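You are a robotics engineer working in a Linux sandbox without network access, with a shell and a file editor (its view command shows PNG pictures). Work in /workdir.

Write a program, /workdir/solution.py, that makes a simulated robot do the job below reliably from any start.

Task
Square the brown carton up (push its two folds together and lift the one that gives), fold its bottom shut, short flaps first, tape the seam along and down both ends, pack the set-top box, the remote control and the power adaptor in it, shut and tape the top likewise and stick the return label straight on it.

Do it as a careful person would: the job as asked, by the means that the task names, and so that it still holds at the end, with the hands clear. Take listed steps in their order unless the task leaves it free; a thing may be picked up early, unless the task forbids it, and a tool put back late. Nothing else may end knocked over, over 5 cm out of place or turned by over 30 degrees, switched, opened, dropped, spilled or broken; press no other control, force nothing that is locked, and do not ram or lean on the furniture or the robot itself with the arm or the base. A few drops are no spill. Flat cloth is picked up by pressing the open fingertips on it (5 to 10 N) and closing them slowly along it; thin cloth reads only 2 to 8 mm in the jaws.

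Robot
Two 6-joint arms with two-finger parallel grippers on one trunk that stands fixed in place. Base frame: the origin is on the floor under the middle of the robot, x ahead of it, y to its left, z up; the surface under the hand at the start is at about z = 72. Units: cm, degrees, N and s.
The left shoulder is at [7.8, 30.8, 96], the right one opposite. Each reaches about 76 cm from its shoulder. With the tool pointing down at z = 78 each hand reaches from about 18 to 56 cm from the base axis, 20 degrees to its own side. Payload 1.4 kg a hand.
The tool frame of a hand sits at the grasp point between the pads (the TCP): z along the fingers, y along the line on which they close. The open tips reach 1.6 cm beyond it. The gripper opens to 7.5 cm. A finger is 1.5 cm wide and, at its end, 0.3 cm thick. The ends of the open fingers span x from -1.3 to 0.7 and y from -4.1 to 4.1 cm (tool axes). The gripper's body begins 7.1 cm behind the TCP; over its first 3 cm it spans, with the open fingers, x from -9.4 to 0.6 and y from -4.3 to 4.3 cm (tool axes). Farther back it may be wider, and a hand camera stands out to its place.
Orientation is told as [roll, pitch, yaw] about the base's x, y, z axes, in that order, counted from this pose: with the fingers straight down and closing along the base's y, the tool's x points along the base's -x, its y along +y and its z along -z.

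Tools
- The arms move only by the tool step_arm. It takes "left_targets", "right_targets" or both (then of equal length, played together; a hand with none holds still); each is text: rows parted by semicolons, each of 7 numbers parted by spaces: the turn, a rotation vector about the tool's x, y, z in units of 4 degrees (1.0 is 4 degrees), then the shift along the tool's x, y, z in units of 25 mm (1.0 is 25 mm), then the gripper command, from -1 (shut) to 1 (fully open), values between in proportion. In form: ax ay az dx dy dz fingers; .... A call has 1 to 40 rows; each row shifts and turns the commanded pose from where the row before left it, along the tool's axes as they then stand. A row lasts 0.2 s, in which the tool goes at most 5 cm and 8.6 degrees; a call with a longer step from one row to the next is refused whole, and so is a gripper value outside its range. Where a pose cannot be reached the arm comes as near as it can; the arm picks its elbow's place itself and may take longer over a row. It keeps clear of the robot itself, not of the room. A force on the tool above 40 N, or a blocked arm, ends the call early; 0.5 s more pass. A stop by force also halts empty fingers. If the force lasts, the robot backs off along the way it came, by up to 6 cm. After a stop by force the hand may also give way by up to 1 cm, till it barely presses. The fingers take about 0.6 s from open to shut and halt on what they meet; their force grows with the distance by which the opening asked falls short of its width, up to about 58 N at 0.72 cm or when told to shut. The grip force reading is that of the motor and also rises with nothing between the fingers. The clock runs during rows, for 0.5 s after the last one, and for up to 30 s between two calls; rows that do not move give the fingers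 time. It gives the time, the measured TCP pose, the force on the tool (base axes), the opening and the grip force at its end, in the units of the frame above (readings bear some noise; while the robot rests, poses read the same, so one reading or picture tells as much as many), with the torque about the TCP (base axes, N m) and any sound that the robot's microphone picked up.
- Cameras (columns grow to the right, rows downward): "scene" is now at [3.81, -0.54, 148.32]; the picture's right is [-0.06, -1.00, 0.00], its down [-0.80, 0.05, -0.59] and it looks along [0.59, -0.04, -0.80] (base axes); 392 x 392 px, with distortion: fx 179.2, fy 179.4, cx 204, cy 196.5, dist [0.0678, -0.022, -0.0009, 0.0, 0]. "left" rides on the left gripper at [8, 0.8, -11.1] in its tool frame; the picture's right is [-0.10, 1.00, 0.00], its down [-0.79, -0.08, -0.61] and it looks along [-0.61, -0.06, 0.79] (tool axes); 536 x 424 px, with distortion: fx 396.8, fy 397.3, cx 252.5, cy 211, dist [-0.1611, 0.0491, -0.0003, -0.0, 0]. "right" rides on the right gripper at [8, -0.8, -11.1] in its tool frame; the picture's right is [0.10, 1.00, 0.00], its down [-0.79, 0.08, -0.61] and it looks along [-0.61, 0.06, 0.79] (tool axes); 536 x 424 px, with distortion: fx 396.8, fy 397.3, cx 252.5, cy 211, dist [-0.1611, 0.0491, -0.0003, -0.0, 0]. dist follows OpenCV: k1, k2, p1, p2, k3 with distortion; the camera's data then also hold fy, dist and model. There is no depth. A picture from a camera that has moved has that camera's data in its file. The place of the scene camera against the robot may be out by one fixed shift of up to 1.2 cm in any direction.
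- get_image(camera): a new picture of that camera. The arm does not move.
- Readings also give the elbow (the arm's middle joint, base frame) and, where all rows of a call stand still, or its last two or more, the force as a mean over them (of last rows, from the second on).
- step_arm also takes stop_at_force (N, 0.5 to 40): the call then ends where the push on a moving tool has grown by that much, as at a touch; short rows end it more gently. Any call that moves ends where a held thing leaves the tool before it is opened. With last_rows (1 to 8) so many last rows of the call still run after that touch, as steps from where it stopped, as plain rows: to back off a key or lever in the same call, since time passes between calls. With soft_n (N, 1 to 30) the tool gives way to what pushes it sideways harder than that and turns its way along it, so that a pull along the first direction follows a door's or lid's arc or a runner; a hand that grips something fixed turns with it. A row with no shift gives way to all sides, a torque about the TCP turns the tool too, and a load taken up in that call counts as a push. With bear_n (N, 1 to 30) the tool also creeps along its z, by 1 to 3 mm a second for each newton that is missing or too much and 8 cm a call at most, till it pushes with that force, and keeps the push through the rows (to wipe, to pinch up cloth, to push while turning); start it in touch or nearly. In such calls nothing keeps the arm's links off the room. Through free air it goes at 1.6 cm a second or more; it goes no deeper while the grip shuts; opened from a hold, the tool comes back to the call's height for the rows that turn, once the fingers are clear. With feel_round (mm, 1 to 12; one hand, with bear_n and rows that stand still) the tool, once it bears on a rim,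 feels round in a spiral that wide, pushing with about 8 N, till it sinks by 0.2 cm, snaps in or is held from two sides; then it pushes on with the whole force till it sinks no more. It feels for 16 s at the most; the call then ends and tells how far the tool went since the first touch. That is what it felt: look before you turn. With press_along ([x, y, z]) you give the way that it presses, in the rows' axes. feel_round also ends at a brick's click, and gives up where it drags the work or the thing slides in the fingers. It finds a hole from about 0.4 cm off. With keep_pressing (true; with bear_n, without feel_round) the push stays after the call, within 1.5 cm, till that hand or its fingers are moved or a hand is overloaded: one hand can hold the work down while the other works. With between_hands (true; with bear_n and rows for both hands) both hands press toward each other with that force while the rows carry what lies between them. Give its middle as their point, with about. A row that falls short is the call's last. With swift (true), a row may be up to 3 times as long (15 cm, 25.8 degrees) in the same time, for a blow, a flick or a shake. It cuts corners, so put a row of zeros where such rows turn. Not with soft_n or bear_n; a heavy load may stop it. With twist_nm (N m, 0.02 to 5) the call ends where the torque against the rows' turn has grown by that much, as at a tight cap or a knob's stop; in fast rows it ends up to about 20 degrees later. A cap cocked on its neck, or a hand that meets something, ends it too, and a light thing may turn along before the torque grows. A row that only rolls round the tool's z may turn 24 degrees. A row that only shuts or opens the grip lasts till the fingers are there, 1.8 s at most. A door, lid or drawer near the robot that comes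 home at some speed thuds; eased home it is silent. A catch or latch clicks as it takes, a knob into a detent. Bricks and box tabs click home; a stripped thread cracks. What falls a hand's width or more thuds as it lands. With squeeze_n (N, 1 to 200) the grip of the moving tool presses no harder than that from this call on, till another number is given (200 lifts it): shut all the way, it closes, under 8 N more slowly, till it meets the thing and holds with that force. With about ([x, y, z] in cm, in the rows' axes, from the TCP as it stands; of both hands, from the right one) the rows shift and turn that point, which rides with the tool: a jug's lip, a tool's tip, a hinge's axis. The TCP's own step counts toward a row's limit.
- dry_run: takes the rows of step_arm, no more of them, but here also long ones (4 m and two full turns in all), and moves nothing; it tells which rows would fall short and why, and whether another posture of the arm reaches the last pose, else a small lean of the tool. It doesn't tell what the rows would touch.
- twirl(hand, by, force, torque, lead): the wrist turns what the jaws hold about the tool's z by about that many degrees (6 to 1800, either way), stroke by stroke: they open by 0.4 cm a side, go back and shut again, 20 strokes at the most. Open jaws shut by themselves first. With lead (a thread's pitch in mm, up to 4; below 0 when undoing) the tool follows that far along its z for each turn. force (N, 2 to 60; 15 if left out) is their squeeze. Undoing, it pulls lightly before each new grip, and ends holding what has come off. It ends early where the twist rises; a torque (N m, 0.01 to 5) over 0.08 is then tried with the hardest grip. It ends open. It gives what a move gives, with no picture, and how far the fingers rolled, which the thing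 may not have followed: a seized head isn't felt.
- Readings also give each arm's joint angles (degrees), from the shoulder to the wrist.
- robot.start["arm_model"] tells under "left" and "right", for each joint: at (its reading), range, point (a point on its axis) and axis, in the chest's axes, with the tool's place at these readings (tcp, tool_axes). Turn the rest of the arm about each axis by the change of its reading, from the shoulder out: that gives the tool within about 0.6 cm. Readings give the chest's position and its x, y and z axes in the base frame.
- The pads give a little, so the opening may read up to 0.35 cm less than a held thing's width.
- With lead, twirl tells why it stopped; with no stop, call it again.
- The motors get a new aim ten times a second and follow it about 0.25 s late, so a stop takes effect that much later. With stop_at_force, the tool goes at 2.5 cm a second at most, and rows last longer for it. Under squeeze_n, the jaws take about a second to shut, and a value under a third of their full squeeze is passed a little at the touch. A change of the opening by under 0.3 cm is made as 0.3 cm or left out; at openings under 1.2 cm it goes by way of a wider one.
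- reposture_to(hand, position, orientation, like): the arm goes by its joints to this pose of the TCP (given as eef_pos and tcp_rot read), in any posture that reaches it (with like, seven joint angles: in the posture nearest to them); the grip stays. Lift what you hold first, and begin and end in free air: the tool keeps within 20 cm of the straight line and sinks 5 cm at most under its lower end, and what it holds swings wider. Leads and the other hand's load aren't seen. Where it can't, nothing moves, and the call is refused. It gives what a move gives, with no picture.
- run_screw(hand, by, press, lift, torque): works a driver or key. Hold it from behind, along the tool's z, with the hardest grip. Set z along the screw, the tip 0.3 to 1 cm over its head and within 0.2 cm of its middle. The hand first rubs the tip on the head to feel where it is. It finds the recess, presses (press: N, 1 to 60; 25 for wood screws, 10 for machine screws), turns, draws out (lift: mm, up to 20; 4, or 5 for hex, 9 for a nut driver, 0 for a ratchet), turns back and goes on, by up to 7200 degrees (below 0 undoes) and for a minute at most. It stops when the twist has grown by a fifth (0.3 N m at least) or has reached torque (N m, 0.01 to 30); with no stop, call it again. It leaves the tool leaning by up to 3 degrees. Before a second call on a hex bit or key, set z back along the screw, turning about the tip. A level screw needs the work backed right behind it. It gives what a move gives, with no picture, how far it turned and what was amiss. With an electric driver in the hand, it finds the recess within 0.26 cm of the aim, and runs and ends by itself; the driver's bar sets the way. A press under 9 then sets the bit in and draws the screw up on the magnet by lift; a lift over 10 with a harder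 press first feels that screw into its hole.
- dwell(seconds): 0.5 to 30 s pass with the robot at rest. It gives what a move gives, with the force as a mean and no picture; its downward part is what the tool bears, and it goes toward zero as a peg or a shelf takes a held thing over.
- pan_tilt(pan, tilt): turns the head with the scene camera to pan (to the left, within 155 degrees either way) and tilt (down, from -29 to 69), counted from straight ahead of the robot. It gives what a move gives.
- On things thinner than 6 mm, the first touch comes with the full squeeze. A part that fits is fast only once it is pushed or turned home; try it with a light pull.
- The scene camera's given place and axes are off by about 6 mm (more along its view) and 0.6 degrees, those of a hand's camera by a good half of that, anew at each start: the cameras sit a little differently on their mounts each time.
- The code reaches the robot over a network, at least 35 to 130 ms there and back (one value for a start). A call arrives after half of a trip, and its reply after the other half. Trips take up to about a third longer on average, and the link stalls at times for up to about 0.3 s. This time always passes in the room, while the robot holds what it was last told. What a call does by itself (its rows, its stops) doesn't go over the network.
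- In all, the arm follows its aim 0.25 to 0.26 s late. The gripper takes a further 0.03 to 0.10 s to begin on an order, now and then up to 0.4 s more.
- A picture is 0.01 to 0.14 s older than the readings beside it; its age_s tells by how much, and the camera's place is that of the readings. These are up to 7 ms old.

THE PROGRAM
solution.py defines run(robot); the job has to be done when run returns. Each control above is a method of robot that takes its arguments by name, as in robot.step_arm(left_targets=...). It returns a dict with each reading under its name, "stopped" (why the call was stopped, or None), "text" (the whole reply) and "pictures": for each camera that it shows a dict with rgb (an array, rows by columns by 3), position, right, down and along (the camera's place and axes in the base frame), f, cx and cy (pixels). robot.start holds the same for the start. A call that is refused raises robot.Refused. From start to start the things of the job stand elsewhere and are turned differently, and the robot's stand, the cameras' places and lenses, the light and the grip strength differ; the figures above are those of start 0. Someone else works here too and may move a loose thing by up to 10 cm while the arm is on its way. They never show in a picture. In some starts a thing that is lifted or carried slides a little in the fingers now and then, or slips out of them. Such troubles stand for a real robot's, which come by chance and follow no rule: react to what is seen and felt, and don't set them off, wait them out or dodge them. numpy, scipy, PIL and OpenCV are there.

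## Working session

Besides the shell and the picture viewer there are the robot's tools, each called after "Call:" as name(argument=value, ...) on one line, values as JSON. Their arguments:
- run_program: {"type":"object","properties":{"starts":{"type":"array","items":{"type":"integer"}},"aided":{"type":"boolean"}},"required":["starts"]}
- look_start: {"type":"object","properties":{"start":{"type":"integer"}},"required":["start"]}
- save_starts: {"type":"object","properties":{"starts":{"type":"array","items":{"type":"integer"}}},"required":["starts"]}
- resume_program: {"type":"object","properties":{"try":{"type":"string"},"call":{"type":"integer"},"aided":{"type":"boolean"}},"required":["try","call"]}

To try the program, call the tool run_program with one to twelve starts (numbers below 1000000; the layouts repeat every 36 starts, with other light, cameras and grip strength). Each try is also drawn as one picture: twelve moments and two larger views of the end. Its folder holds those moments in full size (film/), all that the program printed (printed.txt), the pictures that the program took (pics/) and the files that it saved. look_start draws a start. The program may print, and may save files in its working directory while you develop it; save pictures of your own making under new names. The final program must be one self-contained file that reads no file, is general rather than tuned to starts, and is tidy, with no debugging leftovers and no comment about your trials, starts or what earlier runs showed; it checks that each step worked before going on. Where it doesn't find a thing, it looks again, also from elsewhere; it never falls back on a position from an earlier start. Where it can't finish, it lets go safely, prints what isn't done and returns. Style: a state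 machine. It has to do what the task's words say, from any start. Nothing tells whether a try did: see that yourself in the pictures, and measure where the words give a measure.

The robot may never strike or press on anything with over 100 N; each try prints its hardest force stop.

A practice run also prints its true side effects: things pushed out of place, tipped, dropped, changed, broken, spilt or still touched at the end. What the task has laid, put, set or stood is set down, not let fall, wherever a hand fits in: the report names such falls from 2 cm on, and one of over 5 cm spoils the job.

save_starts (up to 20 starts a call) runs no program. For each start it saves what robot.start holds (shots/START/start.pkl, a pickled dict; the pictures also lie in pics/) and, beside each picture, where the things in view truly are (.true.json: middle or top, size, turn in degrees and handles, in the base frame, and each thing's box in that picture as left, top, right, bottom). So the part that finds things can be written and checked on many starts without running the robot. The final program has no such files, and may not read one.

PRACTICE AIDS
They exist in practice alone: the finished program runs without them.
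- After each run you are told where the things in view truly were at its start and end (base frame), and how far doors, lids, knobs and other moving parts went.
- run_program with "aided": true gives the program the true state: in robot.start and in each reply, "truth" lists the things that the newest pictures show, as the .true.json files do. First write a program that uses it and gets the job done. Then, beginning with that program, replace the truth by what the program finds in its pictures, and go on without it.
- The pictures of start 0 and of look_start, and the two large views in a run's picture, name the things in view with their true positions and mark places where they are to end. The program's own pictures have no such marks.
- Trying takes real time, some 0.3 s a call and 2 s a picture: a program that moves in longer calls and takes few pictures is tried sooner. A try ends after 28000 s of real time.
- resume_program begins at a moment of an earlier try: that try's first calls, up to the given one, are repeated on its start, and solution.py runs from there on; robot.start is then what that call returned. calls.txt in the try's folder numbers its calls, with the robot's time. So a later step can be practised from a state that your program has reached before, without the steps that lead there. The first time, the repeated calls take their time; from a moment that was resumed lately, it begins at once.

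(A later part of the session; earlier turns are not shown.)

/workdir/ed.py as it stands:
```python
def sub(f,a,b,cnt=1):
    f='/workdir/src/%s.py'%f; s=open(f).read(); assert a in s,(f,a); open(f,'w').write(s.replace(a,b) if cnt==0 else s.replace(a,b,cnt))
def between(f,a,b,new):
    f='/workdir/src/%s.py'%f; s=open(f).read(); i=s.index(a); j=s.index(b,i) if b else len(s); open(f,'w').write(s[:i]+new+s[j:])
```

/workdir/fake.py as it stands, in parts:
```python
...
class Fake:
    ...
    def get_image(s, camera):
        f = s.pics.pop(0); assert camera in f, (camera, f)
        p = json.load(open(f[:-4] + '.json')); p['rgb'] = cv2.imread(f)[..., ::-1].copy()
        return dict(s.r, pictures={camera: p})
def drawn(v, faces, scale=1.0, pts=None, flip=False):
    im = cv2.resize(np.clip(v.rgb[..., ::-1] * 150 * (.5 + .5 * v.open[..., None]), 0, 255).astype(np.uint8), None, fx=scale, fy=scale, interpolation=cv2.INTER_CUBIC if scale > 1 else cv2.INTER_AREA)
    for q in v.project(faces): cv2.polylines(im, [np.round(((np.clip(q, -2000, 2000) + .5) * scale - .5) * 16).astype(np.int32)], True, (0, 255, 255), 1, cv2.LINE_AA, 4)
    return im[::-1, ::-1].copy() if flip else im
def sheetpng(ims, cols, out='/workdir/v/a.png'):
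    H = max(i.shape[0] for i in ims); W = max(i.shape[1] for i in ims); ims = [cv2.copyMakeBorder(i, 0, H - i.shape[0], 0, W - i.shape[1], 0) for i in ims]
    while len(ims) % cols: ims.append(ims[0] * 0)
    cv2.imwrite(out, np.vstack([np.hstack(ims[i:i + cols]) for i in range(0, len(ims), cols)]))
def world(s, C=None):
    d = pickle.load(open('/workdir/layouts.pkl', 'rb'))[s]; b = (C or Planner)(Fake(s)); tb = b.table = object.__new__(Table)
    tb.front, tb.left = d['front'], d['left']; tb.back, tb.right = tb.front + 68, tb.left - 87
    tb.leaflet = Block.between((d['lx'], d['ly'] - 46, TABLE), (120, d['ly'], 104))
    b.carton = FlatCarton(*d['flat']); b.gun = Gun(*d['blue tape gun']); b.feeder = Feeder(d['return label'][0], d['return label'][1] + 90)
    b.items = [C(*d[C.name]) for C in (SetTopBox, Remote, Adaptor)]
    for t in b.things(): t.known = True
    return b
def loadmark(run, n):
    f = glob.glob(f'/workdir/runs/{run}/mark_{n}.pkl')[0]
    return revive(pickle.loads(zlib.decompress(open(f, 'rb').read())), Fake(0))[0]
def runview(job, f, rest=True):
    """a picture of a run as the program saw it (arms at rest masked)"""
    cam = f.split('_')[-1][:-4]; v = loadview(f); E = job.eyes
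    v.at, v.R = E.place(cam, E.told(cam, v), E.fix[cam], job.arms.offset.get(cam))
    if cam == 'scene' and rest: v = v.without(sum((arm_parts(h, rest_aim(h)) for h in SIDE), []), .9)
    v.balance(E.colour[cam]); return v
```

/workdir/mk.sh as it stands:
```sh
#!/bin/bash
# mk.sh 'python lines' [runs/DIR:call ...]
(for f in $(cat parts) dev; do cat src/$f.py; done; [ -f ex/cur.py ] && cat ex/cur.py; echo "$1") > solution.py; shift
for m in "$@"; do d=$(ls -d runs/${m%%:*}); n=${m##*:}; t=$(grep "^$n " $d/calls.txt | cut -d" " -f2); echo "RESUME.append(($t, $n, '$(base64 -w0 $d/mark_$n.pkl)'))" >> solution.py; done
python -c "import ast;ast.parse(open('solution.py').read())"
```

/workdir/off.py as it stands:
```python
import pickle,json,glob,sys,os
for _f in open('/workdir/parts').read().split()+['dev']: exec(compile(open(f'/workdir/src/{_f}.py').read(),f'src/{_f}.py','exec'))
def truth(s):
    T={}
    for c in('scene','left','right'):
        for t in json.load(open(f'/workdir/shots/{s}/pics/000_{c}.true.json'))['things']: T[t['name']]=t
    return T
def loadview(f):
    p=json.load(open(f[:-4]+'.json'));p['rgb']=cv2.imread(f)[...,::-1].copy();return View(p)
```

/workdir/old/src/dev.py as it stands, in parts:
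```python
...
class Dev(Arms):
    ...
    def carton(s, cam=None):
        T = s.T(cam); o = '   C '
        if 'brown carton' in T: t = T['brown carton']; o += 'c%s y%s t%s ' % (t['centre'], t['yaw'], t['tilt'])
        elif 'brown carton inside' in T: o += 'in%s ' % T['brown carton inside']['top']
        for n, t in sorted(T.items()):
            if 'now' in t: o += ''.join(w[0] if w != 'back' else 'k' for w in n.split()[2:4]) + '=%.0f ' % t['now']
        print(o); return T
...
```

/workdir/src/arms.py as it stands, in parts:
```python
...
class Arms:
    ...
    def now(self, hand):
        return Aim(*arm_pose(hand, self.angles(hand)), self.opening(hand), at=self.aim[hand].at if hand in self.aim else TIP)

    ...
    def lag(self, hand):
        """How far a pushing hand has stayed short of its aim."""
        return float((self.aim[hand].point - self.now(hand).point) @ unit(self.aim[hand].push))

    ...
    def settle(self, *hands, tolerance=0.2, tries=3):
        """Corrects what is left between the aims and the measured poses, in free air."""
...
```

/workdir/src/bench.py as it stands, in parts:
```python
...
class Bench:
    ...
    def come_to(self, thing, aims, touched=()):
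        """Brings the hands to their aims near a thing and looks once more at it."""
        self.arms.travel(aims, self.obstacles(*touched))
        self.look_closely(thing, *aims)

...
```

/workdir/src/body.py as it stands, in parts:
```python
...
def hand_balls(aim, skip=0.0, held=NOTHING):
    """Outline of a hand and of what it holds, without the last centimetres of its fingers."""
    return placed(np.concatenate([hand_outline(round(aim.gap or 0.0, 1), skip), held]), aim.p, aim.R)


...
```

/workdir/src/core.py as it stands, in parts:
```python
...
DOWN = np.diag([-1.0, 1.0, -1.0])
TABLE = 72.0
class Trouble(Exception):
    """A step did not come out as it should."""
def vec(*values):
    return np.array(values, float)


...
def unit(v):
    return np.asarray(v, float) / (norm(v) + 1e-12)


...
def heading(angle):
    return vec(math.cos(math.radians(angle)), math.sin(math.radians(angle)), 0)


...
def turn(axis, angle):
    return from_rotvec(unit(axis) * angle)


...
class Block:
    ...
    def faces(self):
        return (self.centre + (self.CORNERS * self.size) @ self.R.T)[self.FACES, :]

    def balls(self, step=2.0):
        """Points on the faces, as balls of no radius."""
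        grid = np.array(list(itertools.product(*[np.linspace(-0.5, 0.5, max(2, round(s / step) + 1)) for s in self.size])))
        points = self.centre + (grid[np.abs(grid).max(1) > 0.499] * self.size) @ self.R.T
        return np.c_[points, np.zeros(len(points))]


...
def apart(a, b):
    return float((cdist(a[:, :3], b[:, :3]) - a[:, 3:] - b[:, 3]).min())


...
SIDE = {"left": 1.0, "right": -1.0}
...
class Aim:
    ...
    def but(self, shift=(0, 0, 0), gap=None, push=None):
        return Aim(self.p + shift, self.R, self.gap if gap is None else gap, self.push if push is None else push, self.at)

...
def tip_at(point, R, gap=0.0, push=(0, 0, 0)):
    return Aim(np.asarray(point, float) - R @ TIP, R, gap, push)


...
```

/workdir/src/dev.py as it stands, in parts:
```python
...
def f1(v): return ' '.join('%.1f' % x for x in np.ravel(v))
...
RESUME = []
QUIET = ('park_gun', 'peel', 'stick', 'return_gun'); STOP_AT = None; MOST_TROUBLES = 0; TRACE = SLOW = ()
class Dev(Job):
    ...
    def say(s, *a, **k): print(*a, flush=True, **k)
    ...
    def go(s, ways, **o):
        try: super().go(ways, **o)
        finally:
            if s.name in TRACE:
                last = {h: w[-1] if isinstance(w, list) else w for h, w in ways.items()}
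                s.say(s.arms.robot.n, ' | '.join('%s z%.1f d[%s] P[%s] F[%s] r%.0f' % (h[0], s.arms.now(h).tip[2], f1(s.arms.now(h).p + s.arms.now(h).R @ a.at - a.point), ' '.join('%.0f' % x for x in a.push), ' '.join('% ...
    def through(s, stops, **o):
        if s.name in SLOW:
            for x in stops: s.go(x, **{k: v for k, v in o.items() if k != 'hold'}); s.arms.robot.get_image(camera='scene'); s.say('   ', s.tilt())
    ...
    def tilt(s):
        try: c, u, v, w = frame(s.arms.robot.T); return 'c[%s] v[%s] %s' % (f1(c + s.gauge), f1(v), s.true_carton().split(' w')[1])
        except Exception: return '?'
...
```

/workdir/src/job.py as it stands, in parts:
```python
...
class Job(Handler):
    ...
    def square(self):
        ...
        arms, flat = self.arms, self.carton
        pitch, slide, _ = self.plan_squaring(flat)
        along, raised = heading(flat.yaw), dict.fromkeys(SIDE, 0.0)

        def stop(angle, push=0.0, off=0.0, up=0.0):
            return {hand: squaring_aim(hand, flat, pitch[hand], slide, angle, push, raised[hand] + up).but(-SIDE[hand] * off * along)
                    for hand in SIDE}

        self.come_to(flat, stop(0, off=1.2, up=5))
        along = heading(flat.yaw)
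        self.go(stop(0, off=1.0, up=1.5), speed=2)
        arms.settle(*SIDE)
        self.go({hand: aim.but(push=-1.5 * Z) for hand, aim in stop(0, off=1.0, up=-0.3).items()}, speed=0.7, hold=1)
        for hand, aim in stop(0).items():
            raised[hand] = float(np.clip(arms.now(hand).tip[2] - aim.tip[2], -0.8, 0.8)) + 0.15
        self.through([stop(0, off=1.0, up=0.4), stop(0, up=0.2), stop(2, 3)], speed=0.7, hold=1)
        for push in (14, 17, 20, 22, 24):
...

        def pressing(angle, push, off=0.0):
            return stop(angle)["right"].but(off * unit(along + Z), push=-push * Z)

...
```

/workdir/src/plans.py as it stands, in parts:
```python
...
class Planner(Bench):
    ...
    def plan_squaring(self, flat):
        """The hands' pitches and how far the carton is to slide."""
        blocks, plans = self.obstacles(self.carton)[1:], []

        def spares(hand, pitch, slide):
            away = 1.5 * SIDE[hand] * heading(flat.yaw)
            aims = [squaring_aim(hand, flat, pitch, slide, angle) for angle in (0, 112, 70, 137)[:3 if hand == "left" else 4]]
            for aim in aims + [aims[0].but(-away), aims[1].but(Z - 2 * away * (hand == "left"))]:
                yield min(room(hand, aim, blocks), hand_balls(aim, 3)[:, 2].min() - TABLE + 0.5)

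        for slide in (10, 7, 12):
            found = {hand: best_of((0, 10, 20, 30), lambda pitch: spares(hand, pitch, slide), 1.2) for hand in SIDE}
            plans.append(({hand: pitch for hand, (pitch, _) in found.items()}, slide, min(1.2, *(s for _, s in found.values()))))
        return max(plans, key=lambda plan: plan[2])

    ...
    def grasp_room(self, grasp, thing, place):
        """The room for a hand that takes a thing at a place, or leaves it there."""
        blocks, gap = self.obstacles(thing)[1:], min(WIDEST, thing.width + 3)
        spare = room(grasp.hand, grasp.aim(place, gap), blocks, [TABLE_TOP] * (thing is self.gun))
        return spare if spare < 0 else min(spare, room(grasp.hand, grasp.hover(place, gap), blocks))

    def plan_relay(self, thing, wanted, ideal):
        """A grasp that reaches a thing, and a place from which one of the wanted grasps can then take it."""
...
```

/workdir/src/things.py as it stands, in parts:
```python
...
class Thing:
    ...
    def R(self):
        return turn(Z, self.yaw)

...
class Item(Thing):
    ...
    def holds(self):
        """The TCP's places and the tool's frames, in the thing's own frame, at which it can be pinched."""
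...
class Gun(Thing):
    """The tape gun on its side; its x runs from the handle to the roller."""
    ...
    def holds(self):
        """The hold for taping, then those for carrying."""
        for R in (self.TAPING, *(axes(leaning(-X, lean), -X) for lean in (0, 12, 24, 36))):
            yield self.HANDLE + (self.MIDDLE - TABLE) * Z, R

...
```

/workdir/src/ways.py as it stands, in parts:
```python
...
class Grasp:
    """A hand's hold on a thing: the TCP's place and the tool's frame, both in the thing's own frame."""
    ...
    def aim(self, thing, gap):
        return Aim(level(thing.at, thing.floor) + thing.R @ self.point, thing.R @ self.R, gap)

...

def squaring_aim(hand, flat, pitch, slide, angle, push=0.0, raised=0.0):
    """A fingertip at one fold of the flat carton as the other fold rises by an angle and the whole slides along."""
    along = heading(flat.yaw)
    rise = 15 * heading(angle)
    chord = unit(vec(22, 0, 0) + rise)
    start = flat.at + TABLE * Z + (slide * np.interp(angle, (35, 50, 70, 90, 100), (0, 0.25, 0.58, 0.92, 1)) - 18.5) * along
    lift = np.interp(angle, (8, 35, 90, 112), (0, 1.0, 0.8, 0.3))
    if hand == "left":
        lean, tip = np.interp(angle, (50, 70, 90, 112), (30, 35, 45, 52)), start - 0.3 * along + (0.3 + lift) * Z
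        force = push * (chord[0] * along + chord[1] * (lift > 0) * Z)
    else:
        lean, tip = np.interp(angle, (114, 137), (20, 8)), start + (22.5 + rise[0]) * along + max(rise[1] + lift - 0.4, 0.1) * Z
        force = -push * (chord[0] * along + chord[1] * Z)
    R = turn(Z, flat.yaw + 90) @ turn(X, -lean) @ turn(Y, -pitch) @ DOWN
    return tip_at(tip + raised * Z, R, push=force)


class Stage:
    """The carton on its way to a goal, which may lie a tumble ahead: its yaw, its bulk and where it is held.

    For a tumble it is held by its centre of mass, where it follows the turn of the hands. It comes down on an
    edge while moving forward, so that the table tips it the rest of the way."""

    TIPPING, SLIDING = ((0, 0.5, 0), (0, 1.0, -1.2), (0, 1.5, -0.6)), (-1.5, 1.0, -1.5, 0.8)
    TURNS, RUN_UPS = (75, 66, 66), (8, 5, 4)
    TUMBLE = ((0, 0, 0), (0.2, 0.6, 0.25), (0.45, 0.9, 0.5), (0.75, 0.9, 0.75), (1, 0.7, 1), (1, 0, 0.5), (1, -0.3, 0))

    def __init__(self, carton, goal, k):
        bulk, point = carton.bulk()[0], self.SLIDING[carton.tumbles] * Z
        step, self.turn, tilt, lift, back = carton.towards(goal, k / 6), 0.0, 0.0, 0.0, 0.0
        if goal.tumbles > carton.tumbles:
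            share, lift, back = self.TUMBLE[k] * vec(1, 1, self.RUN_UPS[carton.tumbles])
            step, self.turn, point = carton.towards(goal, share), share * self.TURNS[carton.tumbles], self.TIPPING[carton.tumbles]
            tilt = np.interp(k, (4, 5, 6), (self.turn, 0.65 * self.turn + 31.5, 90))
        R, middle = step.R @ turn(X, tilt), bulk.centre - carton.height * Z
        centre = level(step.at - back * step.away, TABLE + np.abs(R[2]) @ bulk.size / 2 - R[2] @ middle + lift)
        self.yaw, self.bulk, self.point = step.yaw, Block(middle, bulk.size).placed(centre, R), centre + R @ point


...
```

Call:
resume_program(try="081_start3", call=80, aided=true)

```text
start 3: the program ran to its end; ended at 140 s after 16 calls; force stops 0; side effects: rt carton back is still touched; picture: runs/082_start3/film.png
truly, at the start (base frame, cm): brown carton middle [49.0, -8.7, 72.2], turned -90.0 degrees; set-top box middle [41.5, 9.3, 73.4], turned -4.0 degrees; brown carton inside top [44.8, -8.7, 79.8], turned -90.0 degrees; remote control middle [44.9, 19.2, 73.0], turned -18.0 degrees; power adaptor middle [53.1, 9.0, 73.5], turned -86.0 degrees; return label middle [63.8, 12.8, 79.5], turned -90.0 degrees; brown carton left bottom flap middle [40.8, -5.2, 72.8], turned to 0.0 degrees (shut 90.0, open 0.0); brown carton front bottom flap middle [40.4, -8.7, 72.2], turned to 0.0 degrees (shut 90.0, open 0.0); brown carton back bottom flap middle [40.4, -23.7, 73.1], turned to 0.0 degrees (shut 90.0, open 0.0); brown carton left wall middle [49.0, -5.2, 72.8], turned to 2.0 degrees (shut 90.0, open 0.0); brown carton back wall middle [49.0, -23.7, 73.1], turned to 178.0 degrees (shut 90.0, open 0.0); brown carton left top flap middle [57.2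, -5.2, 72.8], turned to 0.0 degrees (shut 90.0, open 0.0); brown carton front top flap middle [57.6, -8.7, 72.2], turned to 0.0 degrees (shut 90.0, open 0.0); brown carton back top flap middle [57.6, -23.7, 73.1], turned to 0.0 degrees (shut 90.0, open 0.0)
truly, at the end (base frame, cm): brown carton middle [46.1, -2.1, 72.2], turned -95.0 degrees; set-top box middle [41.5, 12.1, 73.4], turned -2.0 degrees; brown carton inside top [41.9, -1.7, 79.8], turned -95.0 degrees; remote control middle [44.9, 19.2, 73.0], turned -18.0 degrees; power adaptor middle [53.3, 10.6, 73.5], turned -97.0 degrees; return label middle [63.8, 12.8, 79.5], turned -90.0 degrees; brown carton right wall middle [44.7, -20.5, 72.4], turned to 2.0 degrees (shut 90.0, open 0.0); brown carton back wall middle [45.0, -17.0, 73.1], turned to 178.0 degrees (shut 90.0, open 0.0); brown carton back bottom flap middle [36.3, -16.3, 73.1], turned to 0.0 degrees (shut 90.0, open 0.0); brown carton right bottom flap middle [36.5, -19.8, 72.4], turned to 0.0 degrees (shut 90.0, open 0.0); brown carton back top flap middle [53.6, -17.7, 73.1], turned to 0.0 degrees (shut 90.0, open 0.0); brown carton front bottom flap middle [37.5, -1.4, 72.2], turned to 0.1 degrees (shut 90.0, open 0.0); brown carton left wall middle [46.4, 1.4, 72.8], turned to 2.0 degrees (shut 90.0, open 0.0); brown carton left bottom flap middle [38.2, 2.1, 72.8], turned to 0.0 degrees (shut 90.0, open 0.0); brown carton front top flap middle [54.7, -2.7, 72.2], turned to 0.0 degrees (shut 90.0, open 0.0); brown carton left top flap middle [54.6, 0.8, 72.8], turned to 0.0 degrees (shut 90.0, open 0.0)
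truly, parts that move: brown carton left bottom flap turns from 90 (shut) to 0 (open) degrees: 0 at the start, 0 to 0 on the way, 0 at the end; brown carton front bottom flap turns from 90 (shut) to 0 (open) degrees: 0 at the start, 0 to 0.1 on the way, 0.1 at the end; brown carton back bottom flap turns from 90 (shut) to 0 (open) degrees: 0 at the start, 0 to 0 on the way, 0 at the end; brown carton left wall turns from 90 (shut) to 0 (open) degrees: 2 at the start, 2 to 2 on the way, 2 at the end; brown carton back wall turns from 90 (shut) to 0 (open) degrees: 178 at the start, 178 to 178 on the way, 178 at the end; brown carton left top flap turns from 90 (shut) to 0 (open) degrees: 0 at the start, 0 to 0 on the way, 0 at the end; brown carton front top flap turns from 90 (shut) to 0 (open) degrees: 0 at the start, 0 to 0 on the way, 0 at the end; brown carton back top flap turns from 90 (shut) to 0 (open) degrees: 0 at the start, 0 to 0 on the way, 0 at the end
86 l z73.8 d[0.2 -0.1 -0.0] P[-0 -0 0] F[1 -0 3] r0 | r z73.7 d[0.2 -0.2 0.1] P[0 0 -0] F[-2 -0 2] r1
90 l z72.0 d[-0.2 0.2 0.0] P[-0 -0 -2] F[-3 3 4] r1 | r z72.1 d[0.1 0.1 0.3] P[-0 -0 -2] F[-3 1 5] r1
91 l z72.7 d[0.1 -0.2 0.6] P[-0 -3 0] F[-4 5 3] r0 | r z72.3 d[-0.2 0.1 -0.0] P[0 3 -0] F[-0 -4 -0] r1
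92 l z76.2 d[-0.8 -6.9 4.1] P[-1 -14 0] F[-1 0 0] r14 | r z72.8 d[-0.1 6.9 -1.1] P[1 14 -1] F[3 -0 -3] r14
93 l z77.2 d[-1.3 -8.3 5.0] P[-1 -17 0] F[-2 2 -1] r18 | r z72.7 d[-0.1 8.4 -1.2] P[1 17 -1] F[0 -0 -1] r16
94 l z78.1 d[-1.9 -9.8 6.0] P[-1 -20 0] F[2 -1 -0] r21 | r z72.7 d[-0.2 9.9 -1.2] P[1 20 -1] F[-2 -0 -1] r19
95 l z78.9 d[-2.0 -10.8 6.8] P[-1 -22 0] F[-3 3 1] r24 | r z72.7 d[-0.2 10.8 -1.2] P[1 22 -1] F[3 -2 -1] r21
96 l z79.3 d[-2.8 -11.5 7.1] P[-1 -24 0] F[0 1 -2] r25 | r z72.7 d[-0.4 11.8 -1.2] P[1 24 -1] F[-5 -2 1] r23
square: the fold does not give
gave up
80 square: flat e[-0.3 -11.6 2.7] w2
Not done: square the carton up, shut and tape its bottom, pack the set-top box, pack the remote control, pack the power adaptor, shut and tape its top, stick the label on, put the tape gun back
```

```bash
cd /workdir && ./mk.sh "STOP_AT='tumble'; TRACE=SLOW=('square',)" 081_start3:80 081_start2:77 081_start0:67; python - <<'E'
from fake import *
for r,n in (('081_start0',67),('081_start2',77),('081_start3',80)):
    j=loadmark(r,n); print(r,f1(j.carton.at),j.carton.yaw,j.plan_squaring(j.carton), f1(j.arms.offset['left']), f1(j.arms.offset['right']))
E
```

```text
081_start0 38.1 -28.1 0.0 -84.50279418299144 ({'left': 10, 'right': 0}, 10, 0.9226221308751834) 0.2 0.2 1.4 -0.8 -2.4 3.6 -1.4 -1.0 1.7 3.0 2.4 -2.5
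081_start2 41.8 -24.9 0.0 -88.30152096475642 ({'left': 0, 'right': 0}, 10, 1.2) 0.5 0.6 0.1 0.0 -1.7 0.3 -1.3 -0.7 1.4 1.8 0.4 -1.5
081_start3 45.1 -21.1 0.0 -92.26531930482646 ({'left': 10, 'right': 0}, 10, 1.2) -0.9 0.3 0.4 0.6 -1.1 0.4 -0.8 -0.4 0.5 -0.5 -2.0 -3.7
```

Call:
resume_program(try="081_start0", call=67, aided=true)

```text
start 0: the program ran to its end; ended at 107 s after 19 calls; force stops 0; side effects: rt carton back is still touched; picture: runs/083_start0/film.png
truly, at the start (base frame, cm): brown carton middle [39.0, -19.2, 72.2], turned -83.0 degrees; set-top box middle [38.2, 1.4, 73.4], turned -180.0 degrees; brown carton inside top [34.8, -19.7, 79.8], turned -83.0 degrees; remote control middle [46.2, 11.0, 73.0], turned 36.0 degrees; power adaptor middle [52.3, -1.2, 73.5], turned 46.0 degrees; return label middle [67.7, 4.7, 79.5], turned -96.0 degrees; brown carton left bottom flap middle [30.4, -16.7, 72.8], turned to 0.0 degrees (shut 90.0, open 0.0); brown carton left wall middle [38.6, -15.8, 72.8], turned to 2.0 degrees (shut 90.0, open 0.0); brown carton front bottom flap middle [30.4, -20.2, 72.2], turned to 0.0 degrees (shut 90.0, open 0.0); brown carton left top flap middle [46.8, -14.8, 72.8], turned to 0.0 degrees (shut 90.0, open 0.0); brown carton back bottom flap middle [32.1, -35.1, 73.1], turned to 0.0 degrees (shut 90.0, open 0.0); brown carton front top flap middle [47.6, -18.3, 72.2], turned to 0.0 degrees (shut 90.0, open 0.0); brown carton back wall middle [40.7, -34.1, 73.1], turned to 178.0 degrees (shut 90.0, open 0.0); brown carton back top flap middle [49.3, -33.2, 73.1], turned to 0.0 degrees (shut 90.0, open 0.0); blue tape gun middle [52.7, -55.8, 74.9], turned 0.0 degrees
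truly, at the end (base frame, cm): brown carton middle [36.3, -8.2, 72.2], turned -88.0 degrees; set-top box middle [37.9, 5.6, 73.4], turned -178.0 degrees; brown carton inside top [32.1, -8.4, 79.9], turned -88.0 degrees; remote control middle [45.9, 12.8, 73.0], turned 22.0 degrees; power adaptor middle [52.8, -0.1, 73.5], turned 42.0 degrees; return label middle [67.7, 4.7, 79.5], turned -96.0 degrees; brown carton right wall middle [37.0, -26.8, 72.4], turned to 2.0 degrees (shut 90.0, open 0.0); brown carton back wall middle [36.9, -23.2, 73.1], turned to 178.0 degrees (shut 90.0, open 0.0); brown carton right bottom flap middle [28.7, -27.0, 72.4], turned to 0.1 degrees (shut 90.0, open 0.0); brown carton back top flap middle [45.5, -22.9, 73.1], turned to 0.0 degrees (shut 90.0, open 0.0); brown carton back bottom flap middle [28.2, -23.5, 73.1], turned to 0.0 degrees (shut 90.0, open 0.0); brown carton front top flap middle [44.9, -7.9, 72.2], turned to 0.0 degrees (shut 90.0, open 0.0); brown carton left wall middle [36.2, -4.7, 72.9], turned to 2.0 degrees (shut 90.0, open 0.0); brown carton front bottom flap middle [27.7, -8.6, 72.2], turned to 0.1 degrees (shut 90.0, open 0.0); brown carton left top flap middle [44.4, -4.4, 72.9], turned to 0.0 degrees (shut 90.0, open 0.0); brown carton left bottom flap middle [27.9, -5.0, 72.9], turned to 0.0 degrees (shut 90.0, open 0.0)
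truly, parts that move: brown carton left bottom flap turns from 90 (shut) to 0 (open) degrees: 0 at the start, 0 to 0 on the way, 0 at the end; brown carton left wall turns from 90 (shut) to 0 (open) degrees: 2 at the start, 2 to 2 on the way, 2 at the end; brown carton front bottom flap turns from 90 (shut) to 0 (open) degrees: 0 at the start, 0 to 0.1 on the way, 0.1 at the end; brown carton left top flap turns from 90 (shut) to 0 (open) degrees: 0 at the start, 0 to 0 on the way, 0 at the end; brown carton back bottom flap turns from 90 (shut) to 0 (open) degrees: 0 at the start, 0 to 0 on the way, 0 at the end; brown carton front top flap turns from 90 (shut) to 0 (open) degrees: 0 at the start, 0 to 0 on the way, 0 at the end; brown carton back wall turns from 90 (shut) to 0 (open) degrees: 178 at the start, 178 to 178 on the way, 178 at the end; brown carton back top flap turns from 90 (shut) to 0 (open) degrees: 0 at the start, 0 to 0 on the way, 0 at the end
74 l z73.8 d[-0.0 0.1 -0.0] P[0 -0 0] F[-3 4 2] r0 | r z73.8 d[-0.0 0.0 0.2] P[-0 0 -0] F[2 -1 0] r0
75 l z71.9 d[-0.2 0.3 -0.1] P[-0 -0 -2] F[-2 3 5] r1 | r z72.2 d[-0.2 0.1 0.4] P[-0 -0 -2] F[-3 -0 7] r0
76 l z72.1 d[-0.2 0.2 -0.4] P[0 -0 0] F[2 -2 -3] r1 | r z72.5 d[-0.6 0.2 -0.3] P[-0 0 -0] F[3 -1 -4] r1
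    c[38.0 -28.1 72.8] v[1.0 0.1 -0.0] 2
78 l z72.5 d[0.2 0.1 0.3] P[0 -0 0] F[-3 5 4] r0 | r z72.6 d[-0.1 -0.3 0.0] P[-0 0 -0] F[4 -2 -2] r1
    c[38.0 -28.1 72.8] v[1.0 0.1 -0.0] 2
80 l z72.6 d[0.3 -0.1 0.5] P[0 -3 0] F[-3 5 5] r1 | r z72.5 d[-0.2 -0.2 0.1] P[-0 3 -0] F[6 -5 -2] r1
    c[38.0 -28.1 72.8] v[1.0 0.1 -0.0] 2
82 l z78.1 d[1.5 -7.3 6.0] P[1 -14 0] F[-0 0 -2] r18 | r z72.4 d[-2.2 5.7 -1.6] P[-1 14 -1] F[4 -2 -1] r12
83 l z79.8 d[1.5 -9.1 7.7] P[2 -17 0] F[0 1 -2] r22 | r z72.3 d[-2.6 7.2 -1.7] P[-2 17 -1] F[4 -3 -1] r15
84 l z81.6 d[1.4 -10.5 9.5] P[2 -20 0] F[-1 4 -2] r27 | r z72.3 d[-3.8 9.2 -1.6] P[-2 20 -1] F[1 -2 1] r20
85 l z83.1 d[1.4 -11.5 11.0] P[2 -22 0] F[-0 1 -1] r30 | r z72.4 d[-4.3 10.1 -1.6] P[-2 22 -1] F[1 -1 0] r22
86 l z84.2 d[1.3 -12.4 12.1] P[2 -24 0] F[0 1 -2] r32 | r z72.4 d[-4.7 11.1 -1.6] P[-2 24 -1] F[1 -1 1] r24
square: the fold does not give
gave up
67 square: flat e[3.3 -11.0 3.5] w2
Not done: square the carton up, shut and tape its bottom, pack the set-top box, pack the remote control, pack the power adaptor, shut and tape its top, stick the label on, put the tape gun back
```

```bash
cd /workdir && cat last2.py; ls runs/081_start1/pics | tail -8; python - <<'E'
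from fake import *
j=loadmark('081_start1',40); print(f1(j.gun.at), j.gun.yaw, f1(j.gauge)); p=j.plan_relay(j.gun,j.taping,j.parking); print(f1(p[0].point), f1(p[0].R[:,2]), f1(p[1].at), p[1].yaw, j.grasp_room(p[0],j.gun,j.gun))
fs=sorted(glob.glob('runs/081_start1/pics/*right.png'))[-2:]
ims=[]
for f in fs:
    v=runview(j,f); ims.append(drawn(v,j.gun.faces(),1,flip=True))
sheetpng(ims,2)
E
```

```text
import sys,glob
from PIL import Image
run=sorted(glob.glob('runs/*'))[-1] if len(sys.argv)<3 else glob.glob('runs/'+sys.argv[2]+'*')[0]
n=int(sys.argv[1]) if len(sys.argv)>1 else 2
fs=sorted(glob.glob(run+'/pics/*.png'),key=lambda f:int(f.split('/')[-1].split('_')[0]))
fs=[f for f in fs if 'scene' not in f][-n:]
print(fs)
im=Image.new('RGB',(536*min(n,3),424*((n+2)//3)))
for i,f in enumerate(fs): im.paste(Image.open(f).rotate(180),(536*(i%3),424*(i//3)))
im.save('v/a.png')
054_scene.json
054_scene.png
055_right.json
055_right.png
057_scene.json
057_scene.png
058_right.json
058_right.png
46.0 -42.9 0.0 13.547870634598683 -1.5 -0.6 0.0
-5.0 -1.7 2.6 0.0 0.0 -1.0 32.0 -48.0 0.0 30 1.0087564339458341
```

View /workdir/v/a.png

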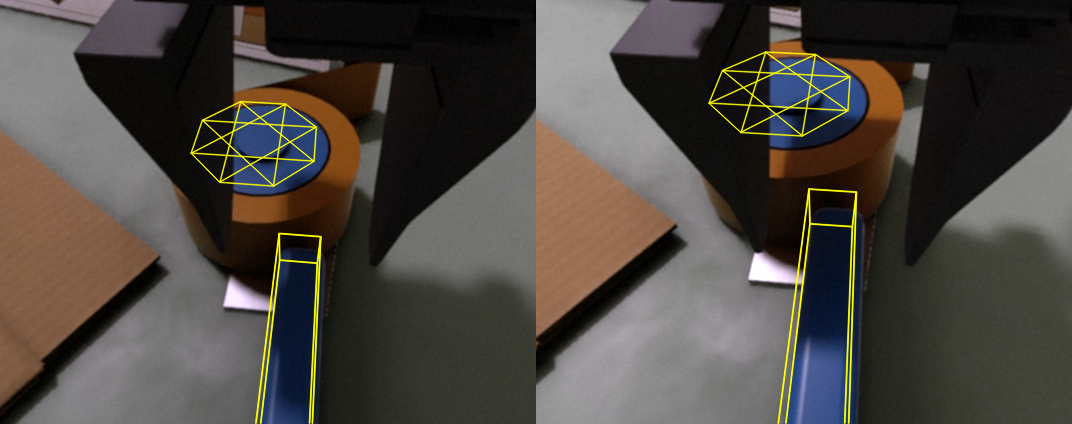

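```bash
cd /workdir && python - <<'E'
from fake import *
g=Gun((0,0,0),0)
roll=g.balls()[9:]
for p,R in g.holds():
    a=Grasp('right',p,R).aim(g,2.2)
    print(f1(R[:,2]),f1(R[:,0]),'%.1f'%apart(hand_balls(a),roll), '%.1f'%apart(hand_balls(a.but(gap=5.2)),roll))
for s in range(36):
    b=world(s); b.taping=[Grasp("right",*next(b.gun.holds()))]
    if s==8: b.gun.at[1]=-57
    print(s, f1(b.gun.at[:2]), '%.0f'%b.gun.yaw, f1([b.grasp_room(Grasp('right',*h),b.gun,b.gun) for h in b.gun.holds()]),end=' | ')
E
```

```text
0.3 0.0 -1.0 1.0 0.0 0.3 3.0 2.7
0.0 0.0 -1.0 -1.0 -0.0 0.0 0.3 0.3
0.2 0.0 -1.0 -1.0 0.0 -0.2 1.0 1.0
0.4 0.0 -0.9 -0.9 0.0 -0.4 1.8 1.7
0.6 0.0 -0.8 -0.8 0.0 -0.6 2.2 2.0
0 52.7 -55.8 0 -8.1 -3.5 2.5 2.5 2.5 | 1 47.9 -42.2 13 -7.4 2.5 2.5 2.5 2.5 | 2 44.7 -49.7 7 -6.2 2.5 2.5 2.5 2.5 | 3 49.6 -47.0 16 -5.6 2.5 2.5 2.5 2.5 | 4 53.4 -46.8 10 -7.7 2.1 2.5 2.5 2.5 | 5 55.6 -53.0 4 -8.1 -5.1 1.6 1.6 1.5 | 6 48.4 -46.6 12 -6.5 2.5 2.5 2.5 2.5 | 7 58.7 -42.3 8 -10.0 -4.2 2.5 2.5 2.5 | 8 48.4 -57.0 8 -5.1 1.7 2.5 2.5 2.5 | 9 50.4 -52.5 23 0.0 2.0 2.5 2.5 2.5 | 10 51.0 -45.2 25 -4.2 2.5 2.5 2.5 2.5 | 11 49.9 -39.3 4 -10.9 2.3 2.2 2.1 2.1 | 12 61.6 -45.0 24 -5.9 -9.0 -4.5 1.8 2.5 | 13 43.2 -51.0 16 -0.4 2.5 2.5 2.5 2.5 | 14 51.7 -46.1 -2 -10.7 2.5 2.5 2.5 2.5 | 15 57.6 -45.8 -4 -12.0 -3.7 2.5 2.5 2.5 | 16 52.7 -53.0 19 -4.2 -3.6 2.5 2.5 2.5 | 17 48.8 -65.0 8 -3.9 -6.5 -3.7 2.5 2.5 | 18 51.4 -48.8 6 -7.9 2.5 2.5 2.5 2.5 | 19 53.4 -56.8 10 -5.6 -5.2 1.1 2.5 2.5 | 20 58.4 -56.8 10 -6.4 -10.4 -5.8 0.7 2.5 | 21 58.0 -55.8 8 -7.0 -9.4 -4.5 2.1 2.5 | 22 53.0 -58.3 9 -5.5 -5.8 0.6 2.5 2.5 | 23 57.5 -51.6 2 -9.2 -6.4 0.9 2.5 2.5 | 24 53.4 -46.8 10 -7.7 2.1 2.5 2.5 2.5 | 25 62.8 -46.6 0 -11.4 -10.0 -4.3 2.5 2.5 | 26 65.6 -45.4 24 -6.2 -13.7 -9.2 -4.7 1.7 | 27 56.0 -41.4 24 -6.0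 0.6 2.5 2.5 2.5 | 28 53.7 -62.5 12 -4.2 -9.4 -5.4 0.3 2.5 | 29 57.2 -40.6 20 -7.3 -0.4 2.5 2.5 2.5 | 30 52.4 -49.4 24 -3.7 1.5 2.5 2.5 2.5 | 31 52.2 -44.9 19 -5.9 2.5 2.5 2.5 2.5 | 32 41.6 -41.8 8 -7.5 2.5 2.5 2.5 2.5 | 33 47.3 -57.2 5 -5.6 2.5 2.5 2.5 2.5 | 34 43.4 -41.8 10 -7.4 2.5 2.5 2.5 2.5 | 35 61.2 -57.0 12 -6.3 -13.6 -9.0 -4.5 1.9 | 
```

```bash
cd /workdir && python - <<'E'
from ed import *
sub('things',"for lean in (0, 12, 24, 36))","for lean in (20, 30, 38))")
between('ways','def squaring_aim','class Stage','''def squaring_aim(hand, flat, pitch, slide, angle, push=0.0, raised=0.0):
    """A fingertip at one fold of the flat carton as the other fold rises by an angle.

    The left one stands on the table as a stop. Once the carton is open, both lift it a little and slide it along."""
    along = heading(flat.yaw)
    rise = 15 * heading(angle)
    chord = unit(vec(22, 0, 0) + rise)
    start = flat.at + TABLE * Z + (slide * np.interp(angle, (80, 96), (0, 1)) - 18.5) * along
    lift = np.interp(angle, (70, 80, 96, 112), (0, 1.1, 0.8, 0.3))
    if hand == "left":
        lean, tip = np.interp(angle, (60, 80, 96, 112), (30, 36, 47, 52)), start - 0.3 * along + (0.3 + lift) * Z
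        force = push * chord[0] * along + (push * chord[1] if lift else -0.3 * push - 2 * (push > 0)) * Z
    else:
        lean, tip = np.interp(angle, (114, 137), (20, 8)), start + (22.5 + rise[0]) * along + max(rise[1] + lift - 0.4, 0.1) * Z
        force = -push * (chord[0] * along + chord[1] * Z)
    R = turn(Z, flat.yaw + 90) @ turn(X, -lean) @ turn(Y, -pitch) @ DOWN
    return tip_at(tip + raised * Z, R, push=force)


''')
between('job','        self.come_to(flat, stop(0, off=1.2, up=5))','        def pressing(angle','''        def squeeze(angle, push):
            self.go(stop(angle, push), speed=1, hold=1)
            if arms.lag("left") + arms.lag("right") < -3:
                raise Trouble("a finger has slipped off its fold")

        self.come_to(flat, stop(0, off=1.3, up=5))
        along = heading(flat.yaw)
        self.go(stop(0, off=1.3, up=1.5), speed=2)
        arms.settle(*SIDE)
        self.go({hand: aim.but(push=-2.5 * Z) for hand, aim in stop(0, off=1.3, up=-0.3).items()}, speed=0.7, hold=1)
        for hand, aim in stop(0).items():
            raised[hand] = float(np.clip(arms.now(hand).tip[2] - aim.tip[2], -0.8, 0.8)) + 0.15 * (hand == "right")
        flat.at = flat.at - 1.3 * along
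        self.go({"right": [stop(0, off=2.6, up=0.4)["right"], stop(0, up=0.2)["right"]]}, speed=0.7)
        squeeze(2, 3)
        squeeze(2, 7)
        for push in (11, 14, 17, 20, 22, 24):
            squeeze(8, push)
            if arms.now("right").tip[2] > TABLE + raised["right"] + 1.0:
                break
        else:
            raise Trouble("the fold does not give")
        for row in ((20, 14), (35, 12), (50, 9), (70, 7), (80, 6), (88, 6), (96, 6), (112, 6)):
            squeeze(*row)

''')
sub('plans',"for slide in (10, 7, 12):","for slide in (7, 10, 4, 12):")
sub('plans',"for angle in (0, 112, 70, 137)[:3 if hand == \"left\" else 4]]","for angle in (0, 112, 80, 137)[:3 if hand == \"left\" else 4]]")
sub('dev',"for h, a in last.items()))\n","for h, a in last.items()))\n            if s.name in SHOW: s.arms.robot.get_image(camera='scene'); s.say('   ', s.tilt())\n")
sub('dev',"TRACE = SLOW = ()","TRACE = SLOW = SHOW = ()")
E
./mk.sh "STOP_AT='tumble'; TRACE=SHOW=('square',)" 081_start3:80 081_start2:77 081_start0:67
```

```text
(no output)
```

Call:
resume_program(try="081_start0", call=67, aided=true)

```text
start 0: the program ran to its end; ended at 114 s after 30 calls; force stops 1, the hardest at 40 N; side effects: rt carton is still touched; picture: runs/084_start0/film.png
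truly, at the start (base frame, cm): brown carton middle [39.0, -19.2, 72.2], turned -83.0 degrees; set-top box middle [38.2, 1.4, 73.4], turned -180.0 degrees; brown carton inside top [34.8, -19.7, 79.8], turned -83.0 degrees; remote control middle [46.2, 11.0, 73.0], turned 36.0 degrees; power adaptor middle [52.3, -1.2, 73.5], turned 46.0 degrees; return label middle [67.7, 4.7, 79.5], turned -96.0 degrees; brown carton left bottom flap middle [30.4, -16.7, 72.8], turned to 0.0 degrees (shut 90.0, open 0.0); brown carton left wall middle [38.6, -15.8, 72.8], turned to 2.0 degrees (shut 90.0, open 0.0); brown carton front bottom flap middle [30.4, -20.2, 72.2], turned to 0.0 degrees (shut 90.0, open 0.0); brown carton left top flap middle [46.8, -14.8, 72.8], turned to 0.0 degrees (shut 90.0, open 0.0); brown carton back bottom flap middle [32.1, -35.1, 73.1], turned to 0.0 degrees (shut 90.0, open 0.0); brown carton front top flap middle [47.6, -18.3, 72.2], turned to 0.0 degrees (shut 90.0, open 0.0); brown carton back wall middle [40.7, -34.1, 73.1], turned to 178.0 degrees (shut 90.0, open 0.0); brown carton back top flap middle [49.3, -33.2, 73.1], turned to 0.0 degrees (shut 90.0, open 0.0); blue tape gun middle [52.7, -55.8, 74.9], turned 0.0 degrees
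truly, at the end (base frame, cm): brown carton middle [38.9, -17.5, 72.2], turned -82.0 degrees; set-top box middle [38.2, 1.4, 73.4], turned -180.0 degrees; brown carton inside top [34.7, -18.1, 79.9], turned -82.0 degrees; remote control middle [46.2, 11.0, 73.0], turned 36.0 degrees; power adaptor middle [52.3, -1.2, 73.5], turned 46.0 degrees; return label middle [67.7, 4.7, 79.5], turned -96.0 degrees; brown carton left wall middle [38.4, -14.0, 72.8], turned to 2.0 degrees (shut 90.0, open 0.0); brown carton left bottom flap middle [30.2, -15.1, 72.8], turned to 0.2 degrees (shut 90.0, open 0.0); brown carton left top flap middle [46.6, -12.9, 72.8], turned to 0.2 degrees (shut 90.0, open 0.0); brown carton front bottom flap middle [30.3, -18.7, 72.2], turned to -0.2 degrees (shut 90.0, open 0.0); brown carton front top flap middle [47.4, -16.3, 72.2], turned to 0.0 degrees (shut 90.0, open 0.0); brown carton back wall middle [41.0, -32.3, 73.1], turned to 178.0 degrees (shut 90.0, open 0.0); brown carton back top flap middle [49.5, -31.1, 73.1], turned to 0.4 degrees (shut 90.0, open 0.0); brown carton back bottom flap middle [32.4, -33.5, 73.1], turned to 0.5 degrees (shut 90.0, open 0.0); blue tape gun middle [47.6, -64.1, 74.9], turned 15.0 degrees; label feeder middle [71.0, 4.3, 75.7], turned -96.0 degrees
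truly, parts that move: brown carton left bottom flap turns from 90 (shut) to 0 (open) degrees: 0 at the start, 0 to 0.2 on the way, 0.2 at the end; brown carton left wall turns from 90 (shut) to 0 (open) degrees: 2 at the start, 2 to 2 on the way, 2 at the end; brown carton front bottom flap turns from 90 (shut) to 0 (open) degrees: 0 at the start, -0.2 to 0 on the way, -0.2 at the end; brown carton left top flap turns from 90 (shut) to 0 (open) degrees: 0 at the start, 0 to 0.2 on the way, 0.2 at the end; brown carton back bottom flap turns from 90 (shut) to 0 (open) degrees: 0 at the start, 0 to 0.5 on the way, 0.5 at the end; brown carton front top flap turns from 90 (shut) to 0 (open) degrees: 0 at the start, 0 to 0 on the way, 0 at the end; brown carton back wall turns from 90 (shut) to 0 (open) degrees: 178 at the start, 178 to 178 on the way, 178 at the end; brown carton back top flap turns from 90 (shut) to 0 (open) degrees: 0 at the start, 0 to 0.4 on the way, 0.4 at the end
74 l z73.9 d[0.0 -0.1 0.1] P[0 -0 0] F[1 0 3] r0 | r z73.6 d[-0.0 0.1 -0.0] P[-0 0 -0] F[0 -0 2] r0
    c[38.0 -28.1 72.8] v[1.0 0.1 -0.0] 2
76 l z71.9 d[-0.5 0.6 -0.1] P[-0 -0 -2] F[-1 1 8] r2 | r z72.2 d[-0.4 0.2 0.4] P[-0 -0 -2] F[-0 1 8] r1
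    c[38.0 -28.1 72.8] v[1.0 0.1 -0.0] 2
78 r z72.5 d[-0.1 -0.1 -0.1] P[-0 0 -0] F[4 -2 -1] r0
    c[37.8 -26.6 72.9] v[1.0 0.1 -0.0] 2
80 l z71.9 d[-0.5 0.5 0.1] P[0 -3 -3] F[-3 6 8] r2 | r z72.3 d[-0.1 0.1 -0.1] P[-0 3 -0] F[2 -4 1] r0
    c[37.8 -26.5 72.8] v[1.0 0.1 0.0] 2
82 l z72.0 d[-0.5 0.4 0.1] P[1 -7 -4] F[-5 11 9] r1 | r z72.3 d[-0.3 0.3 -0.1] P[-1 7 -0] F[2 -6 1] r1
    c[37.8 -26.4 72.8] v[1.0 0.1 0.0] 2
84 l z72.0 d[-0.5 0.3 0.1] P[1 -11 -5] F[-2 13 11] r1 | r z73.6 d[-0.5 0.4 -0.4] P[-1 11 -1] F[4 -12 -2] r1
    c[37.8 -26.4 73.5] v[1.0 0.1 0.0] 2
86 l z72.0 d[-0.5 0.2 0.2] P[1 -14 -6] F[-4 17 11] r1 | r z76.8 d[0.1 0.1 -0.2] P[-1 14 -2] F[2 -15 0] r1
    c[37.9 -26.2 75.1] v[1.0 0.1 0.0] 2
88 l z72.0 d[-0.5 0.3 0.1] P[1 -12 -6] F[-5 16 11] r1 | r z80.6 d[0.7 -0.9 0.1] P[-1 12 -3] F[4 -16 1] r1
    c[38.1 -25.7 77.0] v[1.0 0.1 0.0] 2
90 l z72.0 d[-0.5 0.4 0.1] P[1 -8 -5] F[-4 12 10] r1 | r z84.3 d[1.1 -2.4 1.0] P[-1 8 -3] F[2 -15 2] r5
    c[38.1 -25.2 78.8] v[1.0 0.2 0.0] 2
92 l z72.0 d[-0.5 0.4 0.1] P[1 -6 -4] F[-0 8 10] r2 | r z88.7 d[1.8 -4.9 2.7] P[-1 6 -3] F[2 -18 7] r11
    c[38.3 -24.1 81.0] v[1.0 0.2 -0.0] 2
94 l z72.2 d[-0.4 0.9 -0.8] P[0 -5 3] F[2 5 -5] r2 | r z91.2 d[1.6 -5.6 3.4] P[-0 5 -3] F[3 -18 9] r13
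    c[37.9 -23.0 82.2] v[1.0 0.2 -0.0] 2
STOP 96 row 6 (left hand): force at 40 N
96 l z72.0 d[-1.1 5.8 -0.8] P[0 -5 3] F[1 -0 1] r11 | r z91.1 d[1.2 -3.9 3.3] P[-0 5 -3] F[-1 -1 -0] r12
    c[38.1 -26.2 72.8] v[1.0 0.1 -0.0] 2
square: an arm was stopped
gave up
67 square: flat e[-0.2 -0.4 -2.5] w2
Not done: square the carton up, shut and tape its bottom, pack the set-top box, pack the remote control, pack the power adaptor, shut and tape its top, stick the label on, put the tape gun back
```

```bash
cd /workdir && for d in runs/0*; do n=$(grep -c "square" $d/printed.txt 2>/dev/null); [ "$n" != "0" ] && echo -n "$d:$n "; done; echo; ls ex old; for r in 081_start0 043_start14; do awk '/mark/{}1' runs/$r/calls.txt | sed -n '66,82p' | tr '\n' ';'; echo; done
```

```text
runs/002_start1: runs/019_start14:1 runs/021_start14:1 runs/022_start14:1 runs/041_start14:1 runs/041_start4:13 runs/042_start4:2 runs/043_start14:1 runs/081_start0:2 runs/081_start2:2 runs/081_start3:2 runs/082_start3:3 runs/083_start0:3 runs/084_start0:3 
ex:
c1.py
d1.py
e1.py
e2.py
e3.py
e4.py
e5.py
e6.py
e7.py
e8.py
e9.py
g1.py
g2.py
g3.py
inspect.py
k1.py
k2.py
l1.py
label_trace.py
lib.py
t1.py
t2.py
t3.py
t4.py
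t5.py
tape_trace.py
tumble_trace.py

old:
ex
src
66 86.2 s step_arm;67 86.2 s get_image;68 93.4 s step_arm;69 94.1 s step_arm;70 94.9 s step_arm;71 95.7 s step_arm;72 95.7 s get_image;73 95.8 s get_image;74 95.9 s get_image;75 97.8 s step_arm;76 98.6 s step_arm;77 100.0 s step_arm;78 101.8 s step_arm;79 103.4 s step_arm;80 109.3 s step_arm;
66 95.4 s get_image;67 95.5 s get_image;68 97.6 s step_arm;69 98.4 s step_arm;70 99.8 s step_arm;71 101.5 s step_arm;72 103.1 s step_arm;73 109.1 s step_arm;74 110.2 s step_arm;75 111.9 s step_arm;76 113.7 s step_arm;77 129.2 s dwell;78 132.4 s step_arm;79 137.2 s step_arm;80 137.3 s get_image;81 137.9 s get_image;82 143.9 s step_arm;
```

```bash
cd /workdir && for d in runs/00[5-9]* runs/01[0-4]*; do echo "$d $(wc -l < $d/printed.txt) $(grep -m1 -i -E 'wall|push|ang' $d/printed.txt | cut -c1-110)"; done
```

```text
runs/005_start4 13 
runs/006_start4 9 
runs/007_start24 12 
runs/008_start24 53 
runs/009_start32 29 
runs/010_start32 33 
runs/011_start32 0 
runs/012_start32 23 
runs/013_start32 23 
runs/014_start0 9 
```

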